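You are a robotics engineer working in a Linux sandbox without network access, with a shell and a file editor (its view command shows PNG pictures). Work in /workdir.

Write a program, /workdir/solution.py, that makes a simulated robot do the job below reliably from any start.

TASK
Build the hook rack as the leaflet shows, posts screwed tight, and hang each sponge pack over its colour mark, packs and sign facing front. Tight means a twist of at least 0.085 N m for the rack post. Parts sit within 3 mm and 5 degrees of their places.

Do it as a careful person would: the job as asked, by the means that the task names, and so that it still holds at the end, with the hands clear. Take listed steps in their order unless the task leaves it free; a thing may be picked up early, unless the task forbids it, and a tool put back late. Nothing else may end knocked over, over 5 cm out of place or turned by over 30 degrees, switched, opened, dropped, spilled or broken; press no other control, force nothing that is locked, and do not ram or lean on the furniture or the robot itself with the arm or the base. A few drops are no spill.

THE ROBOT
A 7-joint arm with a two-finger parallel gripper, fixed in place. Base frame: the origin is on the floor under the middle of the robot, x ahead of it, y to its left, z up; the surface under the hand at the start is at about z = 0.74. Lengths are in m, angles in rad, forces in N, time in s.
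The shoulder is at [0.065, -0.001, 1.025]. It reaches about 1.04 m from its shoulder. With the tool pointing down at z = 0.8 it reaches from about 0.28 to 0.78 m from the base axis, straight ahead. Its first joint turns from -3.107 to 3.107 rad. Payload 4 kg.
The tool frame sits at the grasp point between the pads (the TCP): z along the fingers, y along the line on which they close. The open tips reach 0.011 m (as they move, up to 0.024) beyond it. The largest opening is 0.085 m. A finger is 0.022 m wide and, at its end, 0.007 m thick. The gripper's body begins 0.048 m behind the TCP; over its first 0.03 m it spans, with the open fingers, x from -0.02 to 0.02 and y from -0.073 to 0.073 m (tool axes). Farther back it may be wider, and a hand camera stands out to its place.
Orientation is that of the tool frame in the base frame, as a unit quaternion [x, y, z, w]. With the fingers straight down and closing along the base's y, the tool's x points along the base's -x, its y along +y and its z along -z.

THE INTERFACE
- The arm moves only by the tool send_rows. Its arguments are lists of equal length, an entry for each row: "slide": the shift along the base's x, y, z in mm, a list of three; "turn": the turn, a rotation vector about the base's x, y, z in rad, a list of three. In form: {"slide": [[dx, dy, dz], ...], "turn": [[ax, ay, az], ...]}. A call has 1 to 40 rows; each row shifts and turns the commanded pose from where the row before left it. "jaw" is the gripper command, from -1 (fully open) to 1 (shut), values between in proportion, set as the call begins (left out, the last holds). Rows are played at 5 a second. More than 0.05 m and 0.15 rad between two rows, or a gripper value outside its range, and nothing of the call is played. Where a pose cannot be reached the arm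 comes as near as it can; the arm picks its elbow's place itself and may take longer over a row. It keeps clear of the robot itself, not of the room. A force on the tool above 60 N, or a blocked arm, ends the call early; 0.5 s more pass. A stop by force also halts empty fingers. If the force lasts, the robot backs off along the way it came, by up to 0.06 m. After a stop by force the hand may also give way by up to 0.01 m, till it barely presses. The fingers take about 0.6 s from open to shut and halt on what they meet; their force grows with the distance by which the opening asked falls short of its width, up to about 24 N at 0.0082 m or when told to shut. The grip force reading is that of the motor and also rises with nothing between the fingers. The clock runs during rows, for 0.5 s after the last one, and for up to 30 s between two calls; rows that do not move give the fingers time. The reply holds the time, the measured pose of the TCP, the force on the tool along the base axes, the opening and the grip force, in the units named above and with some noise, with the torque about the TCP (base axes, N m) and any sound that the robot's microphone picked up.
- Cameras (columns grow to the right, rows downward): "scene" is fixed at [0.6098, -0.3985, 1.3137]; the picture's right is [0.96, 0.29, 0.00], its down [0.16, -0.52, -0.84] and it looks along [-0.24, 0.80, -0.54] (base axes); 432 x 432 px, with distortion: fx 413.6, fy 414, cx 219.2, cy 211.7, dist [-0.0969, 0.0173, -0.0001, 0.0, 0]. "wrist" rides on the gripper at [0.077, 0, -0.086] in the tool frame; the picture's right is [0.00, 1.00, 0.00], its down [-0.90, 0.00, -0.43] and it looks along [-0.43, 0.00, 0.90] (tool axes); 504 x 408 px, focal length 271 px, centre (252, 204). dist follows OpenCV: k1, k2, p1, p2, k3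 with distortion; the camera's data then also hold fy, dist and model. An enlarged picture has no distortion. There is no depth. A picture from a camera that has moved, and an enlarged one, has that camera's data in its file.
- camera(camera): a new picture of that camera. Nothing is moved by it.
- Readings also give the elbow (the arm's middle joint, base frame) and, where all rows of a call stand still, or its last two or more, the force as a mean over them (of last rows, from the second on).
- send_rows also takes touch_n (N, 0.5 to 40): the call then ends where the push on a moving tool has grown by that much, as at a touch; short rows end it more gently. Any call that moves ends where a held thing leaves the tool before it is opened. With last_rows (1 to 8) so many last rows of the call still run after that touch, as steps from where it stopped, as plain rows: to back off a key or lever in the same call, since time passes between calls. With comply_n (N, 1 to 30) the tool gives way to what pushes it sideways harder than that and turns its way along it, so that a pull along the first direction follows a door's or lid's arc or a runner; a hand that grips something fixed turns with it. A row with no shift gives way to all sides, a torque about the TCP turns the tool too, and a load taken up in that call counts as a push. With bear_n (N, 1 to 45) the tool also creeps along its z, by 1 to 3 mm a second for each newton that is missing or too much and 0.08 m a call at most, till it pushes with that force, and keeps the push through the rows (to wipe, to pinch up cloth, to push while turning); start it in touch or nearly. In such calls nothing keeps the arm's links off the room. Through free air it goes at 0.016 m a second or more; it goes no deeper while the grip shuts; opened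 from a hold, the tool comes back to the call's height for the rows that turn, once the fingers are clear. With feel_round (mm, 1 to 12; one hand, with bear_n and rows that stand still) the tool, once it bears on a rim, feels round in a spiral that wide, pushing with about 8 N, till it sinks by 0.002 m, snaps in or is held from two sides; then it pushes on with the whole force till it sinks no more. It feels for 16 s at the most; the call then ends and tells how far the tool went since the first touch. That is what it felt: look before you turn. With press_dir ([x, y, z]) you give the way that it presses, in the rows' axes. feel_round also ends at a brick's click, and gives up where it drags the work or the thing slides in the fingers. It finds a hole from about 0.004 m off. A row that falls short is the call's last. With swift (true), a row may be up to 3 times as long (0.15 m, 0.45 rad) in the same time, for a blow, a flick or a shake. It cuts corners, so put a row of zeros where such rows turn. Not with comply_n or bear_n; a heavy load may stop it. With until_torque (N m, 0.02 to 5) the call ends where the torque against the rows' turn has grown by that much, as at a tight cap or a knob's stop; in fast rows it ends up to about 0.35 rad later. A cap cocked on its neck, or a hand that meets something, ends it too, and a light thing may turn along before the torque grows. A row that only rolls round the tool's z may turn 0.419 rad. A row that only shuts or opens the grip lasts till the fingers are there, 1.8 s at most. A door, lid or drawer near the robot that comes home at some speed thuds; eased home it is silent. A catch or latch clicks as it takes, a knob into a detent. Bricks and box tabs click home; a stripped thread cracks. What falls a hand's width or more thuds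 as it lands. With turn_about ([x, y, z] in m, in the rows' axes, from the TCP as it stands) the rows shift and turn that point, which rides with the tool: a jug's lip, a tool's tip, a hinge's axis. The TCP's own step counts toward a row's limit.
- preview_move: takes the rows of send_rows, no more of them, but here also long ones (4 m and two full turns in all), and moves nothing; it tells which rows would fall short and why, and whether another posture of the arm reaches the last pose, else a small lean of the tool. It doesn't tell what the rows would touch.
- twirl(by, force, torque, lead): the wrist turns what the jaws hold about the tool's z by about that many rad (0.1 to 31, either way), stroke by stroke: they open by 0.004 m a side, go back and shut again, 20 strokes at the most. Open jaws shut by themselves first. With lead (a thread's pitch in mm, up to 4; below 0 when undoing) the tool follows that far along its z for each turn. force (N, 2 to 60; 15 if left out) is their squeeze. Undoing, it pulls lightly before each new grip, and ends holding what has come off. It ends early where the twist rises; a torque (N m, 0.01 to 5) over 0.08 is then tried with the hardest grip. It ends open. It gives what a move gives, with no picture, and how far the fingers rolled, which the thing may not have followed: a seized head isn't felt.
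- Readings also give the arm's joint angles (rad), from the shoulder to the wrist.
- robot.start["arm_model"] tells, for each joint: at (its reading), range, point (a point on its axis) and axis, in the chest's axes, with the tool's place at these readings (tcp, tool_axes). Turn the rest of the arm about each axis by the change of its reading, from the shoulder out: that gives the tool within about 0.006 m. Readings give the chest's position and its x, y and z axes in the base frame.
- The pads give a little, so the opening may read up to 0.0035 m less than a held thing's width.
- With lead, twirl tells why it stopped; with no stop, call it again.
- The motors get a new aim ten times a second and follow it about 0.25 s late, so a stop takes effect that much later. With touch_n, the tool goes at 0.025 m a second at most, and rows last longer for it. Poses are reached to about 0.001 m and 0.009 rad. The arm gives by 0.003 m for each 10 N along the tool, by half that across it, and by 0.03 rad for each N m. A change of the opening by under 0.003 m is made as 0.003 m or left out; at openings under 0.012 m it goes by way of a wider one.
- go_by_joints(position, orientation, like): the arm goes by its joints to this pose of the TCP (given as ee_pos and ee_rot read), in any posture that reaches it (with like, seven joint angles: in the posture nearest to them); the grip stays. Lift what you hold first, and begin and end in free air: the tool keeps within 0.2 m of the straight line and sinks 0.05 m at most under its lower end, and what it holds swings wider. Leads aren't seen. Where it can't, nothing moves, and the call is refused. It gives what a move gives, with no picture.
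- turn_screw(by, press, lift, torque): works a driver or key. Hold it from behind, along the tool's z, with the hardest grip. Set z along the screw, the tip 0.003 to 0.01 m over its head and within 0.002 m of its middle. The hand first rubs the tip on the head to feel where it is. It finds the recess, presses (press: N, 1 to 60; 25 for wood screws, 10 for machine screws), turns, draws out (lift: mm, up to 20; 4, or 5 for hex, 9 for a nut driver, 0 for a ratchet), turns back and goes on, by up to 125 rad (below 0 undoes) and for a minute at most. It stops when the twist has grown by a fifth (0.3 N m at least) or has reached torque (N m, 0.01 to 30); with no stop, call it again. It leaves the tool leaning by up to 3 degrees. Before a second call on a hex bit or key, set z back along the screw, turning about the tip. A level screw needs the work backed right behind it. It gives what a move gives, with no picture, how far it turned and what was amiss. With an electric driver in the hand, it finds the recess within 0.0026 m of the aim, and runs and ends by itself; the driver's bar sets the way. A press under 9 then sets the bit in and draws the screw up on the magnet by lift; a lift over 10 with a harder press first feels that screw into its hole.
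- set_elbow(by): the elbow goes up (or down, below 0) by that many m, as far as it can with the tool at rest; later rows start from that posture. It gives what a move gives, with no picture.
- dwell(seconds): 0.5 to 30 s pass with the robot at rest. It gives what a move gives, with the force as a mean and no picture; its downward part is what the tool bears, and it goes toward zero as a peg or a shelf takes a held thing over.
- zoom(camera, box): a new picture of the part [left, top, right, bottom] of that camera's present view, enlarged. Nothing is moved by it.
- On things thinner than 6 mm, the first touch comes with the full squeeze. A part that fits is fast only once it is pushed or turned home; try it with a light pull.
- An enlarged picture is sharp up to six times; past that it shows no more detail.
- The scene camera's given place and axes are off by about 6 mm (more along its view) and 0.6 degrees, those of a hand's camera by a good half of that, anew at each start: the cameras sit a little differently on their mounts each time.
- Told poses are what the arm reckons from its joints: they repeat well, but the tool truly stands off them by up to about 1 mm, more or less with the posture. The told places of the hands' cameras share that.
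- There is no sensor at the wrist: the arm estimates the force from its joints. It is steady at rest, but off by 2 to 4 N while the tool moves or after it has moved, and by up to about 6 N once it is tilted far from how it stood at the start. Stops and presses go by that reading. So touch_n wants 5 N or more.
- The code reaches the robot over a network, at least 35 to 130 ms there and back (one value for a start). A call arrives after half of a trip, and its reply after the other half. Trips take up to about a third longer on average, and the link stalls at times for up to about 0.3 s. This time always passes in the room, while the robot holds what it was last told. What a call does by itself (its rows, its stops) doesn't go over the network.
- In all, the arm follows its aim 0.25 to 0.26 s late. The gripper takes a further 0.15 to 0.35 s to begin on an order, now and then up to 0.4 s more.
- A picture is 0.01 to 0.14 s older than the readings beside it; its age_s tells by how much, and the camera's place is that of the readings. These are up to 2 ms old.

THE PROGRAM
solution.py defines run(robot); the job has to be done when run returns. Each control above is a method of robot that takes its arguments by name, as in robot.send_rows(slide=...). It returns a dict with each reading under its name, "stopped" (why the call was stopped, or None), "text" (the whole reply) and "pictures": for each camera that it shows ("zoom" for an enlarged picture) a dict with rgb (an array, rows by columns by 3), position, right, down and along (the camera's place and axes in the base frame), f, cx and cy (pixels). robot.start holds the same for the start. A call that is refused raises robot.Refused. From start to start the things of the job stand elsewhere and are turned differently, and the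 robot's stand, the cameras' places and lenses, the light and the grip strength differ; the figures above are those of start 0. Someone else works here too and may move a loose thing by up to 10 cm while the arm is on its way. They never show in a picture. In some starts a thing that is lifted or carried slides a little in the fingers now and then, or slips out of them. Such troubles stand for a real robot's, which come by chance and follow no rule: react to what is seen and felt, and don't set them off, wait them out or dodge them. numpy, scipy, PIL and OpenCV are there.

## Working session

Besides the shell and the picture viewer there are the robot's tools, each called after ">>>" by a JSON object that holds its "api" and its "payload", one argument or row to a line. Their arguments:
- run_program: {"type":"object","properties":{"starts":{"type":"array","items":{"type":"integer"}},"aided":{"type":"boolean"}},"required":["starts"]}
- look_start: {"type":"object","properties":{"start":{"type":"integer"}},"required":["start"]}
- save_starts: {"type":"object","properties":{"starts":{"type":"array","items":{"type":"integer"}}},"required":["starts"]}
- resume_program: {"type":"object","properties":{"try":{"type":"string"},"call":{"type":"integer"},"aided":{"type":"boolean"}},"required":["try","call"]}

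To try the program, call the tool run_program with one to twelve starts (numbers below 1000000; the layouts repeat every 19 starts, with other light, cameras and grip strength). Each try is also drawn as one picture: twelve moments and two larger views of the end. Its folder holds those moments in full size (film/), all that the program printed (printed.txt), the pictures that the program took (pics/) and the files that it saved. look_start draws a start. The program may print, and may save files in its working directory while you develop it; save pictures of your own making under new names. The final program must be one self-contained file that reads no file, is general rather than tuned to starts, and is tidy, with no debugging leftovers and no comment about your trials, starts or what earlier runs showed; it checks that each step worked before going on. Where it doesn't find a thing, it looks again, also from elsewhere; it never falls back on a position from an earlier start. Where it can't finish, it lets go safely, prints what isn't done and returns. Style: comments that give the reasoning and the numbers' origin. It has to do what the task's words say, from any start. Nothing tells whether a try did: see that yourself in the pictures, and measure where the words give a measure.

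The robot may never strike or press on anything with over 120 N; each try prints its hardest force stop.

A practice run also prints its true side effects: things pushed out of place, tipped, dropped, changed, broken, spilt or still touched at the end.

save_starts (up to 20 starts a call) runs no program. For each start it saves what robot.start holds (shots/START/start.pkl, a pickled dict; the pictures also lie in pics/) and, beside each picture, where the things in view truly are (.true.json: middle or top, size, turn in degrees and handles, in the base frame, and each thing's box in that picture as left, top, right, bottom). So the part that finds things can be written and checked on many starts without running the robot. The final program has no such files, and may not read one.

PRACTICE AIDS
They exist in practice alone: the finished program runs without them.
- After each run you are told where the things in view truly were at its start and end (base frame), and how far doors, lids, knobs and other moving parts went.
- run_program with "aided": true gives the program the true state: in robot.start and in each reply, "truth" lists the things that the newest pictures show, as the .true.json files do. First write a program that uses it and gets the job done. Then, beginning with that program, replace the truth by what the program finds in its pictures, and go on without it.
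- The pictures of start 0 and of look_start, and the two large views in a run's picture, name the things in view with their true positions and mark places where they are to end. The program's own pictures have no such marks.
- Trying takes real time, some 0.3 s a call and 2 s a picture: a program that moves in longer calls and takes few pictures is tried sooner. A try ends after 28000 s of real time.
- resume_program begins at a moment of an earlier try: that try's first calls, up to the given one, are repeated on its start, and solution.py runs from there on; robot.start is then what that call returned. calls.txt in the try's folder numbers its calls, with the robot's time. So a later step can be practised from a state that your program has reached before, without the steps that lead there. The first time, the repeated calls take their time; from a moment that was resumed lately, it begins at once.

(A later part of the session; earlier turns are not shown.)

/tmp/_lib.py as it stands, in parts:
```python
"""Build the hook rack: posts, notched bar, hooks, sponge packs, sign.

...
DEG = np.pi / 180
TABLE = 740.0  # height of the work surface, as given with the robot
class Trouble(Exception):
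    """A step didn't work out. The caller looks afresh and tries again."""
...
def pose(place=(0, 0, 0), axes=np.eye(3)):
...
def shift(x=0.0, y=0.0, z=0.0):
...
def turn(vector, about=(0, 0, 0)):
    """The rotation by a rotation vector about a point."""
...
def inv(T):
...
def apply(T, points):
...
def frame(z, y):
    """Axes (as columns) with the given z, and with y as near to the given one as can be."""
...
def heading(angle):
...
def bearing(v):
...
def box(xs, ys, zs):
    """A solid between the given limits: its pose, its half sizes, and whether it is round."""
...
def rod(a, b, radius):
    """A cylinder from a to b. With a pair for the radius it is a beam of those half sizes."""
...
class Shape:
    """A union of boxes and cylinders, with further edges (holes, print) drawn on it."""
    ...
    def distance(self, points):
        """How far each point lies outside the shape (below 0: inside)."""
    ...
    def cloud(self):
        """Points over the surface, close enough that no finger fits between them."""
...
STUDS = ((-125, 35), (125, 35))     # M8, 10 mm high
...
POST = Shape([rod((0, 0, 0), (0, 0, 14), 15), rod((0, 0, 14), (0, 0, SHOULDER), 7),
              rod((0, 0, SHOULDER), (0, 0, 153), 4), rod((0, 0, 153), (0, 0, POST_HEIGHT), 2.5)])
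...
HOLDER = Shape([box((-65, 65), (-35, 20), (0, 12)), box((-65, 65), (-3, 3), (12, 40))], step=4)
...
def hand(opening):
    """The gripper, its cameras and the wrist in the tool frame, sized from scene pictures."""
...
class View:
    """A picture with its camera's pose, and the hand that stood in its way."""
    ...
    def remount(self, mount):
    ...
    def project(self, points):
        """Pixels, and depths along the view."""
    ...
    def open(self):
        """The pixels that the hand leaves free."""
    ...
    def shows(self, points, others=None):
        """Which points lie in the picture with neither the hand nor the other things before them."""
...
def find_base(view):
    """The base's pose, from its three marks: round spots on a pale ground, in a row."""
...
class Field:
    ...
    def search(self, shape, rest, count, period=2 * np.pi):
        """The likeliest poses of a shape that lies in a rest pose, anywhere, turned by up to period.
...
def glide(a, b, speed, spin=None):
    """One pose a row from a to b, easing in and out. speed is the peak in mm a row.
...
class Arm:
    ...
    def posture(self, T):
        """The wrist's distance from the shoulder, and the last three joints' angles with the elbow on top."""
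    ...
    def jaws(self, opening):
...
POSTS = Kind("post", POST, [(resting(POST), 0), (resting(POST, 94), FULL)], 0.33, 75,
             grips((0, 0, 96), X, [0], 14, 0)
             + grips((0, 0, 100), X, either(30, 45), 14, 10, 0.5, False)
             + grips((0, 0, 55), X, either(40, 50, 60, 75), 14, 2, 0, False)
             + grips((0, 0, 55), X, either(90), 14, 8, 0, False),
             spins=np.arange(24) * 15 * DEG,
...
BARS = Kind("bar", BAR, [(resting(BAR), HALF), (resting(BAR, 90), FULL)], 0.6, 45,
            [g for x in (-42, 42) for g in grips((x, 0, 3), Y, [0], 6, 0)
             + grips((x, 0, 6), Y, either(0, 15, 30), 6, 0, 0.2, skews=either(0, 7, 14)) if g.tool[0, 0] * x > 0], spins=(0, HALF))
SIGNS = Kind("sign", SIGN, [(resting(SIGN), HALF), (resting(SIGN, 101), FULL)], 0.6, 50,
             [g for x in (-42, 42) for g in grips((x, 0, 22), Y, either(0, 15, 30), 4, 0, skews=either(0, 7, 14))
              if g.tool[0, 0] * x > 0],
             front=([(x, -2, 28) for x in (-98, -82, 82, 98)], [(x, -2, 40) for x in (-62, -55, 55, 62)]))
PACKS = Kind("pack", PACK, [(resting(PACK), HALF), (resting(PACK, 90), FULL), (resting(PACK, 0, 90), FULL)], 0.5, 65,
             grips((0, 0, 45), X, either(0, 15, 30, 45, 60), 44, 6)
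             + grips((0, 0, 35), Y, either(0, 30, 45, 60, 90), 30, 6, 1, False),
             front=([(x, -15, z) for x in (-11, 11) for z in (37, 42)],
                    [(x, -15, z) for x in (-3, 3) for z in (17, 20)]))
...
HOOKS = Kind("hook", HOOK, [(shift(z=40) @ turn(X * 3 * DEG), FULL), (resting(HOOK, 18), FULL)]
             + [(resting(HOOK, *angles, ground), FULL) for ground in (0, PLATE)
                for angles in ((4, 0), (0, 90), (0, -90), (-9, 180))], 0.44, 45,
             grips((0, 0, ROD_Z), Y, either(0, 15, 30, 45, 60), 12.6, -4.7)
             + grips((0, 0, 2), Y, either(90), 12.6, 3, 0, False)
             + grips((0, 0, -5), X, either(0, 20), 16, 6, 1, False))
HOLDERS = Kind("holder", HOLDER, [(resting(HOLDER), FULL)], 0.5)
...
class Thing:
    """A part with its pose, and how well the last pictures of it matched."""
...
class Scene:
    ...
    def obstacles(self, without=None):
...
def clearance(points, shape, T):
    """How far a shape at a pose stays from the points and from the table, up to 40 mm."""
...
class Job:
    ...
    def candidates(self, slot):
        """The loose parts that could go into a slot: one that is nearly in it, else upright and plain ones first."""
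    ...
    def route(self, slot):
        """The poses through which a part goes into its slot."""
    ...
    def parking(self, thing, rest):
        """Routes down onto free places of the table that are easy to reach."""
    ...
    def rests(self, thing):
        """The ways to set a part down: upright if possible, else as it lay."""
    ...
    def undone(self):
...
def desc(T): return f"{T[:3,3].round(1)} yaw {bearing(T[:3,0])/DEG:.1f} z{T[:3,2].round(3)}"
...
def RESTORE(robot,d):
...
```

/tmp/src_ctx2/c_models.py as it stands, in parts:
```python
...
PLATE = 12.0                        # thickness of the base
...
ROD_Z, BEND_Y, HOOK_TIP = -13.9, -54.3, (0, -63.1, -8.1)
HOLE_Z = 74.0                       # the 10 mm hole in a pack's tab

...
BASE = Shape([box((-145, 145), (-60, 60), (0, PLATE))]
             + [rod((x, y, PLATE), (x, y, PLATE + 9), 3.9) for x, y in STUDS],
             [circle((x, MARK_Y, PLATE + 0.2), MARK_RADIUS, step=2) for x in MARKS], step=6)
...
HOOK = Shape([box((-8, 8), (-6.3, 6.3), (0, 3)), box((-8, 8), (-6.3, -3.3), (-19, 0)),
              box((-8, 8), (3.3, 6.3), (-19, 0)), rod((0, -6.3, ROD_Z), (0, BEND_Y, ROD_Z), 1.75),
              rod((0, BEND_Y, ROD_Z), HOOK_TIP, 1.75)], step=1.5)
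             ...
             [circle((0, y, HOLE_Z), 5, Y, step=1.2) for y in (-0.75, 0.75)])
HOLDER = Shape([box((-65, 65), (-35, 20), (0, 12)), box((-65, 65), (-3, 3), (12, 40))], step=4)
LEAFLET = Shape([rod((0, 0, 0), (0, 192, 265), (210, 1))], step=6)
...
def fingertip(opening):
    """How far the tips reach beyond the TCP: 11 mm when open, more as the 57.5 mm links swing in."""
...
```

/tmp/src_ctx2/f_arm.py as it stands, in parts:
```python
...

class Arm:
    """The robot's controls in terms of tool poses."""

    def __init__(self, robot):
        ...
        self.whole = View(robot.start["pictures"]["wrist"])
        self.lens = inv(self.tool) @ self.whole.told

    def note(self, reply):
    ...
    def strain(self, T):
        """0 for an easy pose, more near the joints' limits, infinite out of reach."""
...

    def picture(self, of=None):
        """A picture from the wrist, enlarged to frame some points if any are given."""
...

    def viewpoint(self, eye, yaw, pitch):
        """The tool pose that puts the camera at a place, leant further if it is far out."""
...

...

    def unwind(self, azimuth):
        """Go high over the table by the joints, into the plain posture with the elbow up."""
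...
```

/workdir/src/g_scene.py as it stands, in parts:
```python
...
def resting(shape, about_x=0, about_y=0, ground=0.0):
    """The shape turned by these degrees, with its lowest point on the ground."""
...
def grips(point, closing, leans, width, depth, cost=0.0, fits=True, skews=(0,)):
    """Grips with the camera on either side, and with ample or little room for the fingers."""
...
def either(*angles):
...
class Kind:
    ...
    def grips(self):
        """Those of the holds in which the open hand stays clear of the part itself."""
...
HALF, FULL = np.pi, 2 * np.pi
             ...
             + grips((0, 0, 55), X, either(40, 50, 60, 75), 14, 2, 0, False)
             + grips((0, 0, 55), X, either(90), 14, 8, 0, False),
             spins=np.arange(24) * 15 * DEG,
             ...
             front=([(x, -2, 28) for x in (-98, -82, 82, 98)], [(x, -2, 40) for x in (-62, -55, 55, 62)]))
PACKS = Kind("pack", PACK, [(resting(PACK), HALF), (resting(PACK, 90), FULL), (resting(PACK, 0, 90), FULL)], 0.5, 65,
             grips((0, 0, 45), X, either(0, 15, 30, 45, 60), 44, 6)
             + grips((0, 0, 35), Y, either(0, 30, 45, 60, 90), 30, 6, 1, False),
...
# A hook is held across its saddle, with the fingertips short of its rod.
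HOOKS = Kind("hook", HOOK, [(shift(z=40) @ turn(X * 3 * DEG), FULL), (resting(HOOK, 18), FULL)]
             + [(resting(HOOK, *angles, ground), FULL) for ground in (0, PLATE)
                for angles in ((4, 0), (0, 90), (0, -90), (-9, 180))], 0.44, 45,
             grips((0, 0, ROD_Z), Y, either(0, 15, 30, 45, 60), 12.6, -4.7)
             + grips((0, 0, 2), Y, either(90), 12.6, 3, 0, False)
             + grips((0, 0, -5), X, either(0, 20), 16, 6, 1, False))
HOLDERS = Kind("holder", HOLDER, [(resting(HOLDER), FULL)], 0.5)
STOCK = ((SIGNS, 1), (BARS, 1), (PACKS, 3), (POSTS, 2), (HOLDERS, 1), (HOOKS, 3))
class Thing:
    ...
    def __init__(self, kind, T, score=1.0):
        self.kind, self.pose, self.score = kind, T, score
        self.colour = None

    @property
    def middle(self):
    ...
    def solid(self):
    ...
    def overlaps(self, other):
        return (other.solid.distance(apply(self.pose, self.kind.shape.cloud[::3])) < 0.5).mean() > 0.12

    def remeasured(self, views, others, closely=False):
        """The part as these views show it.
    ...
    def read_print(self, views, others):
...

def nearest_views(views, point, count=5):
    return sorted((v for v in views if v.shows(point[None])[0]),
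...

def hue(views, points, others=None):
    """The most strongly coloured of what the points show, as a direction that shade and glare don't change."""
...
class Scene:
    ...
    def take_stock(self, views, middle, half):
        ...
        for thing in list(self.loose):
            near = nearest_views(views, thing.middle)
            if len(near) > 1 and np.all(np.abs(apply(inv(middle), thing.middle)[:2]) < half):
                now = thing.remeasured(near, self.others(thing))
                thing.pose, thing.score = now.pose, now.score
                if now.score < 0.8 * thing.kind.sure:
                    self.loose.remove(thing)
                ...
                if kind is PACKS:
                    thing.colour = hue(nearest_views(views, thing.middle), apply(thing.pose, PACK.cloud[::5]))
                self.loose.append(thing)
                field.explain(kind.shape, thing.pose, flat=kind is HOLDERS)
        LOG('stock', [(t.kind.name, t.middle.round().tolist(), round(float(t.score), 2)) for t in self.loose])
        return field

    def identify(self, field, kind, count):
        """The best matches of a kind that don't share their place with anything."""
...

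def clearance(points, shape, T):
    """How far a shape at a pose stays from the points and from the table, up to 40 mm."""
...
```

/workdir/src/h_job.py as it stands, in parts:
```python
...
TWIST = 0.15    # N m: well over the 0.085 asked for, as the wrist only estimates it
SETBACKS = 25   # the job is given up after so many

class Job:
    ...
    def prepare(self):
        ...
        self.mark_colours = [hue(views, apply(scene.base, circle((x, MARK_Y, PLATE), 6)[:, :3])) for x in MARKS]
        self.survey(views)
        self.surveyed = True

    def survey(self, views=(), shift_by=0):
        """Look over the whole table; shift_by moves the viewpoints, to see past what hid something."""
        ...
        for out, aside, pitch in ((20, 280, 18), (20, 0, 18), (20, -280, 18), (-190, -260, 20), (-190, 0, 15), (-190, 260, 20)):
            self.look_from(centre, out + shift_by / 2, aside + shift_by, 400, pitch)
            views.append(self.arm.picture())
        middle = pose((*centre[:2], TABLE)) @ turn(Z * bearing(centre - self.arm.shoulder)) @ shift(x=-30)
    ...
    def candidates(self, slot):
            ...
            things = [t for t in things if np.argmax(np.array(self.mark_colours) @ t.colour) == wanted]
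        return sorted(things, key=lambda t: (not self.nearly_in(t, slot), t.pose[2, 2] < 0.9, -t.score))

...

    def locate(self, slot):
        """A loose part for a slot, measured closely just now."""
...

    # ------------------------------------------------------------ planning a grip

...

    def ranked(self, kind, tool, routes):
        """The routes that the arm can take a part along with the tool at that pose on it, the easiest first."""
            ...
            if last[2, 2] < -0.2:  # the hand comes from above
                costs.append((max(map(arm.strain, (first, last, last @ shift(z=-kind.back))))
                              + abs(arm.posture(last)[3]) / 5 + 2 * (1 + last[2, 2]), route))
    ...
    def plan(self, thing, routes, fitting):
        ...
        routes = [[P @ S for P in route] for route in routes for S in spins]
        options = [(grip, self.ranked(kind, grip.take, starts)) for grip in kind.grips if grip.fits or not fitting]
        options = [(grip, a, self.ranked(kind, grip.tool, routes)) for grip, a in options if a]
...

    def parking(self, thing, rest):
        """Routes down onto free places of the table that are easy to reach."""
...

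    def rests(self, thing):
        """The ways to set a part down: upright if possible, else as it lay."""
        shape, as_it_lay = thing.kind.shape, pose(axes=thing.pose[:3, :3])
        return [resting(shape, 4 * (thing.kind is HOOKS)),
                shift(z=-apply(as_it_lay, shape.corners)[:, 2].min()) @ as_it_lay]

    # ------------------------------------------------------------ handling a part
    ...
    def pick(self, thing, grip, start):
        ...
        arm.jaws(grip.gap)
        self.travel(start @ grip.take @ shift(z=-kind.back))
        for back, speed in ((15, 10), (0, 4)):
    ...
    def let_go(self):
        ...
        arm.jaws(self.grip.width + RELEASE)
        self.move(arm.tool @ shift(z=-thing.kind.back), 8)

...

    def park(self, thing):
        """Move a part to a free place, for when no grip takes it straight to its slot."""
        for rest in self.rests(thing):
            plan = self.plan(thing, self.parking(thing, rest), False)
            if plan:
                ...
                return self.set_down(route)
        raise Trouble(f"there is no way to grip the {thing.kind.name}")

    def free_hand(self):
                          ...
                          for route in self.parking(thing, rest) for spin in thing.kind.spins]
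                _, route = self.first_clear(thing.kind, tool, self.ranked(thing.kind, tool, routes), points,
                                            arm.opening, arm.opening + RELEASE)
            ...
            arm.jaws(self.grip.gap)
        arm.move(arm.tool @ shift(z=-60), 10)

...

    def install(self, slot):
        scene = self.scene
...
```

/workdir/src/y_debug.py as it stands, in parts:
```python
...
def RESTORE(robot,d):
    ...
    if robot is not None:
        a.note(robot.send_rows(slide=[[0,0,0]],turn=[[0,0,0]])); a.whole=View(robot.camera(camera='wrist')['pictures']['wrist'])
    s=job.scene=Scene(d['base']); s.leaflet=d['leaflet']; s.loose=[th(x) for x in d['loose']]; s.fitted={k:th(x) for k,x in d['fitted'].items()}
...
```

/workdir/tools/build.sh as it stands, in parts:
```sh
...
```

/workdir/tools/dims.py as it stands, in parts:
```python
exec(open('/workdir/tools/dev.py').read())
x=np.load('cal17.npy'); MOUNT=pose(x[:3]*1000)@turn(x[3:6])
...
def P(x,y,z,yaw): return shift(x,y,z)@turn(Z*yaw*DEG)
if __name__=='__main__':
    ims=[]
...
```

View /workdir/view/a.png

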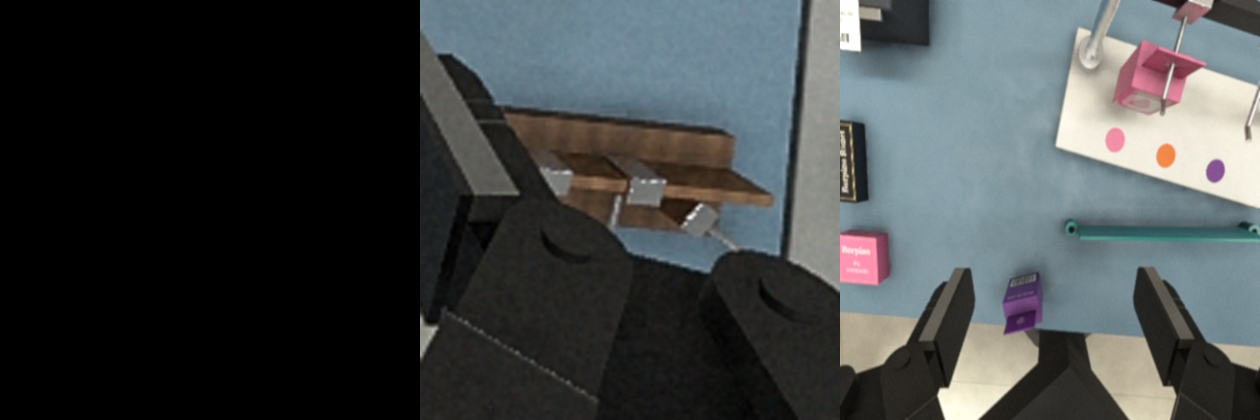

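```bash
cd /workdir && python3 - <<'E'
import re
s=open('src/f_arm.py').read()
a=s.index('    def picture(self'); b=s.index('    def viewpoint(')
s=s[:a]+'''    def view(self, picture):
        view = View(picture, self.mount, opening=self.opening)
        view.tool = view.told @ inv(self.lens)
        KEEP(view, picture)
        return view

    def zoom(self, low, high):
        return self.robot.zoom(camera="wrist", box=np.round([*low, *high]).astype(int).tolist())["pictures"]["zoom"]

    def picture(self):
        return self.view(self.robot.camera(camera="wrist")["pictures"]["wrist"])

    def close_up(self, points):
        """A picture enlarged to frame the points."""
        self.whole.told = self.tool @ self.lens
        self.whole.remount(self.mount)
        pixels = np.clip(self.whole.project(points)[0], 0, self.size)
        half = self.size / 2 * np.clip(((np.ptp(pixels, axis=0) + 24) / self.size).max(), 0.25, 1)
        middle = np.clip((pixels.min(0) + pixels.max(0)) / 2, half, self.size - half)
        return self.view(self.zoom(middle - half, middle + half))

    def mosaic(self):
        """The whole view twice as fine, put together from its enlarged quarters."""
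        half = self.size / 2
        tiles = [[self.zoom(half * (i, j), half * (i + 1, j + 1)) for i in (0, 1)] for j in (0, 1)]
        return self.view(dict(tiles[0][0], rgb=np.vstack([np.hstack([t["rgb"] for t in row]) for row in tiles])))

'''+s[b:]
s=s.replace('''        self.lens = inv(self.tool) @ self.whole.told
''','''        self.size = np.array(self.whole.rgb.shape[1::-1])
        self.lens = inv(self.tool) @ self.whole.told
''')
s=s.replace('''    def unwind(self''','''    def drawn_back(self, T, by):
        """The pose drawn back along the fingers by that much, or as far as the arm's reach allows."""
        poses = [T @ shift(z=-back) for back in np.linspace(by, LEAST_BACK, 5)]
        return min(poses, key=lambda P: max(self.strain(P), 0.8))

    def unwind(self''')
s=s.replace('''class Arm:''','''LEAST_BACK = 30  # the hand starts and ends a grip at least this far back along its fingers


class Arm:''')
open('src/f_arm.py','w').write(s)

s=open('src/h_job.py').read()
s=re.sub(r'arm\.picture\((?!\))','arm.close_up(',s)
s=s.replace("""            self.look_from(centre, out + shift_by / 2, aside + shift_by, 400, pitch)
            views.append(self.arm.picture())""","""            self.look_from(centre, out + shift_by / 2, aside + shift_by, 400, pitch)
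            views.append(self.arm.mosaic())""")
s=s.replace("def ranked(self, kind, tool, routes):","def ranked(self, tool, routes):").replace("last @ shift(z=-kind.back))))","last @ shift(z=-LEAST_BACK))))")
s=s.replace("self.ranked(kind, ","self.ranked(").replace("self.ranked(thing.kind, ","self.ranked(")
s=s.replace("self.travel(start @ grip.take @ shift(z=-kind.back))","self.travel(arm.drawn_back(start @ grip.take, kind.back))")
s=s.replace("self.move(arm.tool @ shift(z=-thing.kind.back), 8)","self.move(arm.drawn_back(arm.tool, thing.kind.back), 8)")
s=s.replace("arm.move(arm.tool @ shift(z=-60), 10)","arm.move(arm.drawn_back(arm.tool, 60), 10)")
open('src/h_job.py','w').write(s)

s=open('src/g_scene.py').read()
s=s.replace("grips((0, 0, 45), X, either(0, 15, 30, 45, 60), 44, 6)","grips((0, 0, 54), X, either(0, 15, 30, 45, 60), 44, 6)")
s=s.replace("grips((0, 0, 55), X, either(90), 14, 8, 0, False)","grips((0, 0, 55), X, either(90, 105, 120), 14, 5, 0, False)")
s=s.replace("FULL)], 0.5, 65,","FULL)], 0.5, 58,")
open('src/g_scene.py','w').write(s)
s=open('src/y_debug.py').read()
s=s.replace("a.whole=View(robot.camera(camera='wrist')['pictures']['wrist'])","a.whole=View(robot.camera(camera='wrist')['pictures']['wrist']); a.size=np.array([504,408])")
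open('src/y_debug.py','w').write(s)
E
python3 - <<'E'
import json,glob,collections
for s in range(19):
    T={}
    for f in glob.glob(f'/workdir/shots/{s}/pics/*.true.json'):
        for t in json.load(open(f))['things']: T[(t['name'],tuple(t['centre']))]=t
    c=collections.Counter(k[0] for k in T)
    print(s,[c[n] for n in ('hook rack base','rack post','notched bar','saddle hook','hook rack sign','hook holder','hook rack leaflet')],sum(v for k,v in c.items() if 'sponge' in k),end=' | ')
print(); print([ {k:v for k,v in t.items() if k!='box'} for t in T.values() if t['name'] in('hook holder','hook rack leaflet','rack post','saddle hook')])
E
```

```text
0 [1, 2, 1, 3, 1, 0, 0] 3 | 1 [1, 2, 1, 3, 1, 0, 0] 3 | 2 [1, 2, 1, 3, 1, 0, 0] 3 | 3 [1, 2, 1, 3, 1, 1, 0] 3 | 4 [1, 2, 1, 3, 1, 1, 0] 3 | 5 [1, 2, 1, 3, 1, 1, 0] 3 | 6 [1, 2, 1, 3, 1, 1, 1] 3 | 7 [1, 2, 1, 3, 1, 1, 1] 3 | 8 [1, 2, 1, 3, 1, 1, 0] 3 | 9 [1, 2, 1, 3, 1, 1, 1] 3 | 10 [1, 2, 1, 3, 1, 0, 0] 3 | 11 [1, 2, 1, 3, 1, 1, 0] 3 | 12 [1, 2, 1, 3, 1, 0, 0] 3 | 13 [1, 2, 1, 3, 1, 1, 1] 3 | 14 [1, 2, 1, 3, 1, 1, 0] 3 | 15 [1, 2, 1, 3, 1, 0, 0] 3 | 16 [1, 2, 1, 3, 1, 1, 0] 3 | 17 [1, 2, 1, 3, 1, 1, 1] 3 | 18 [1, 2, 1, 3, 1, 1, 0] 3 | 
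[{'name': 'saddle hook', 'centre': [0.537, 0.143, 0.755], 'size': [0.016, 0.071, 0.022], 'yaw': -17.0, 'tilt': 18, 'foot_top_z': [0.734, 0.777]}, {'name': 'saddle hook', 'centre': [0.589, 0.135, 0.771], 'size': [0.016, 0.071, 0.022], 'yaw': -32.0, 'tilt': 3, 'foot_top_z': [0.758, 0.783]}, {'name': 'saddle hook', 'centre': [0.627, 0.111, 0.771], 'size': [0.016, 0.071, 0.022], 'yaw': -32.0, 'tilt': 3, 'foot_top_z': [0.758, 0.783]}, {'name': 'rack post', 'centre': [0.642, 0.273, 0.818], 'size': [0.03, 0.03, 0.157], 'yaw': 143.0, 'tilt': 0, 'foot_top_z': [0.74, 0.897]}, {'name': 'rack post', 'centre': [0.771, 0.28, 0.818], 'size': [0.03, 0.03, 0.157], 'yaw': 110.0, 'tilt': 0, 'foot_top_z': [0.74, 0.897]}, {'name': 'hook holder', 'centre': [0.601, 0.153, 0.76], 'size': [0.13, 0.055, 0.04], 'yaw': -32.0, 'tilt': 0, 'foot_top_z': [0.74, 0.78]}]
```

```bash
cd /workdir && cat > tools/synth.py <<'E'
exec(open('/workdir/tools/dev.py').read())
_LOG=LOG
def LOG(*a): pass
def synth(s,flip=0):
    job=RESTORE(None,load('/workdir/runs/013_start0/snap0.pkl')); sc=job.scene; T={}
    for f in glob.glob(f'/workdir/shots/{s}/pics/*.true.json'):
        for t in json.load(open(f))['things']: T[(t['name'],tuple(t['centre']))]=t
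    sc.loose=[]; sc.leaflet=None; cl=[np.zeros((0,3))]
    for t in T.values():
        c=1000*np.array(t['centre']); R=turn(Z*t['yaw']*DEG); n=t['name']
        K={'rack post':POSTS,'notched bar':BARS,'saddle hook':HOOKS,'hook rack sign':SIGNS,'hook holder':HOLDERS}.get(n,PACKS if 'sponge pack' in n else None)
        if n=='hook rack base': sc.base=pose((*c[:2],TABLE))@R
        elif n=='hook rack leaflet': sc.leaflet=pose((*c[:2],TABLE))@R@shift(y=-96)
        elif K:
            if K is POSTS and c[2]<780: R=R@turn(Z*(90+180*flip)*DEG)@turn(X*94*DEG)
            if K is HOOKS: R=R@turn(X*t['tilt']*DEG)
            P=pose(c)@R@pose(-K.middle)
            if K is POSTS and c[2]<780: P=shift(z=TABLE-apply(P,POST.corners)[:,2].min())@P
            th=Thing(K,P)
            if K is PACKS: th.colour=job.mark_colours[['pink','orange','purple'].index(n.split()[0])]
            sc.loose.append(th)
        elif 'size' in t and 'flap' not in n and 'wall' not in n:
            h=500*np.array(t['size'])+8; cl.append(apply(pose(c)@R,Shape([box(*[(-x,x) for x in h])],step=5).cloud))
    if sc.leaflet is None: sc.leaflet=pose(sc.base[:3,3]+245*heading(38*DEG))@turn(Z*-52*DEG)@shift(y=-96)
    sc.clutter=np.vstack(cl)
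    return job
def chain(job):
    out=[]; sc=job.scene
    for slot in job.undone():
        steps=''
        for _ in range(4):
            thing=job.candidates(slot)[0]
            plan=job.plan(thing,[job.route(slot)],True)
            if plan: break
            for k,rest in enumerate(job.rests(thing)):
                p=job.plan(thing,job.parking(thing,rest),False)
                if p: thing.pose=p[2][-1]; steps+='ul'[k]; break
            else: steps+='X'; break
        if plan:
            g=plan[0]; lean=np.degrees(np.arccos(-g.tool[2,2])); sk=not np.allclose(g.take,g.tool)
            steps+=f"{lean:.0f}"+'s'*sk+'t'*(g.gap-g.width<10)
        else: steps+='FAIL'
        sc.loose.remove(thing); sc.fitted[slot.name]=thing; thing.pose=job.route(slot)[-1]@(turn(X*3*DEG) if slot.kind is HOOKS else np.eye(4))
        out.append(steps)
    return out
if __name__=='__main__':
    for s in map(int,sys.argv[1:]):
        t=time.time(); job=synth(s%100,s//100); B=job.scene.base
        r=[round(np.linalg.norm((apply(B,(*p,0))-job.arm.shoulder)[:2])) for p in STUDS]
        print(s,r,round(bearing(B[:3,0])/DEG),*chain(job),f'({time.time()-t:.0f}s)',flush=True)
E
export OMP_NUM_THREADS=1 OPENBLAS_NUM_THREADS=1; (python3 tools/synth.py 0 1 101 2 3 4 5 6 106 7 > /tmp/s1.txt 2>&1 &) ; python3 tools/synth.py 8 9 10 11 12 13 14 15 16 17 18 > /tmp/s2.txt 2>&1; sleep 20; cat /tmp/s1.txt /tmp/s2.txt
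```

```text
Traceback (most recent call last):
  File "/workdir/tools/synth.py", line 48, in <module>
    t=time.time(); job=synth(s%100,s//100); B=job.scene.base
                       ~~~~~^^^^^^^^^^^^^^
  File "/workdir/tools/synth.py", line 10, in synth
    c=1000*np.array(t['centre']); R=turn(Z*t['yaw']*DEG); n=t['name']
                                           ~^^^^^^^
KeyError: 'yaw'
8 [667, 643] -48 u0 llllFAIL 0 0 0 0 0 15 0 0 (15s)
9 [538, 573] -41 0 u0 0 0 0 0 0 0 0 0 (3s)
10 [523, 550] 117 0 u0 0 0 0 0 0 0 0 0 (3s)
11 [656, 659] -43 llllFAIL u0 0 0 0 0 0 15 0 0 (13s)
Traceback (most recent call last):
  File "/workdir/tools/synth.py", line 48, in <module>
    t=time.time(); job=synth(s%100,s//100); B=job.scene.base
                       ~~~~~^^^^^^^^^^^^^^
  File "/workdir/tools/synth.py", line 10, in synth
    c=1000*np.array(t['centre']); R=turn(Z*t['yaw']*DEG); n=t['name']
                                           ~^^^^^^^
KeyError: 'yaw'
```

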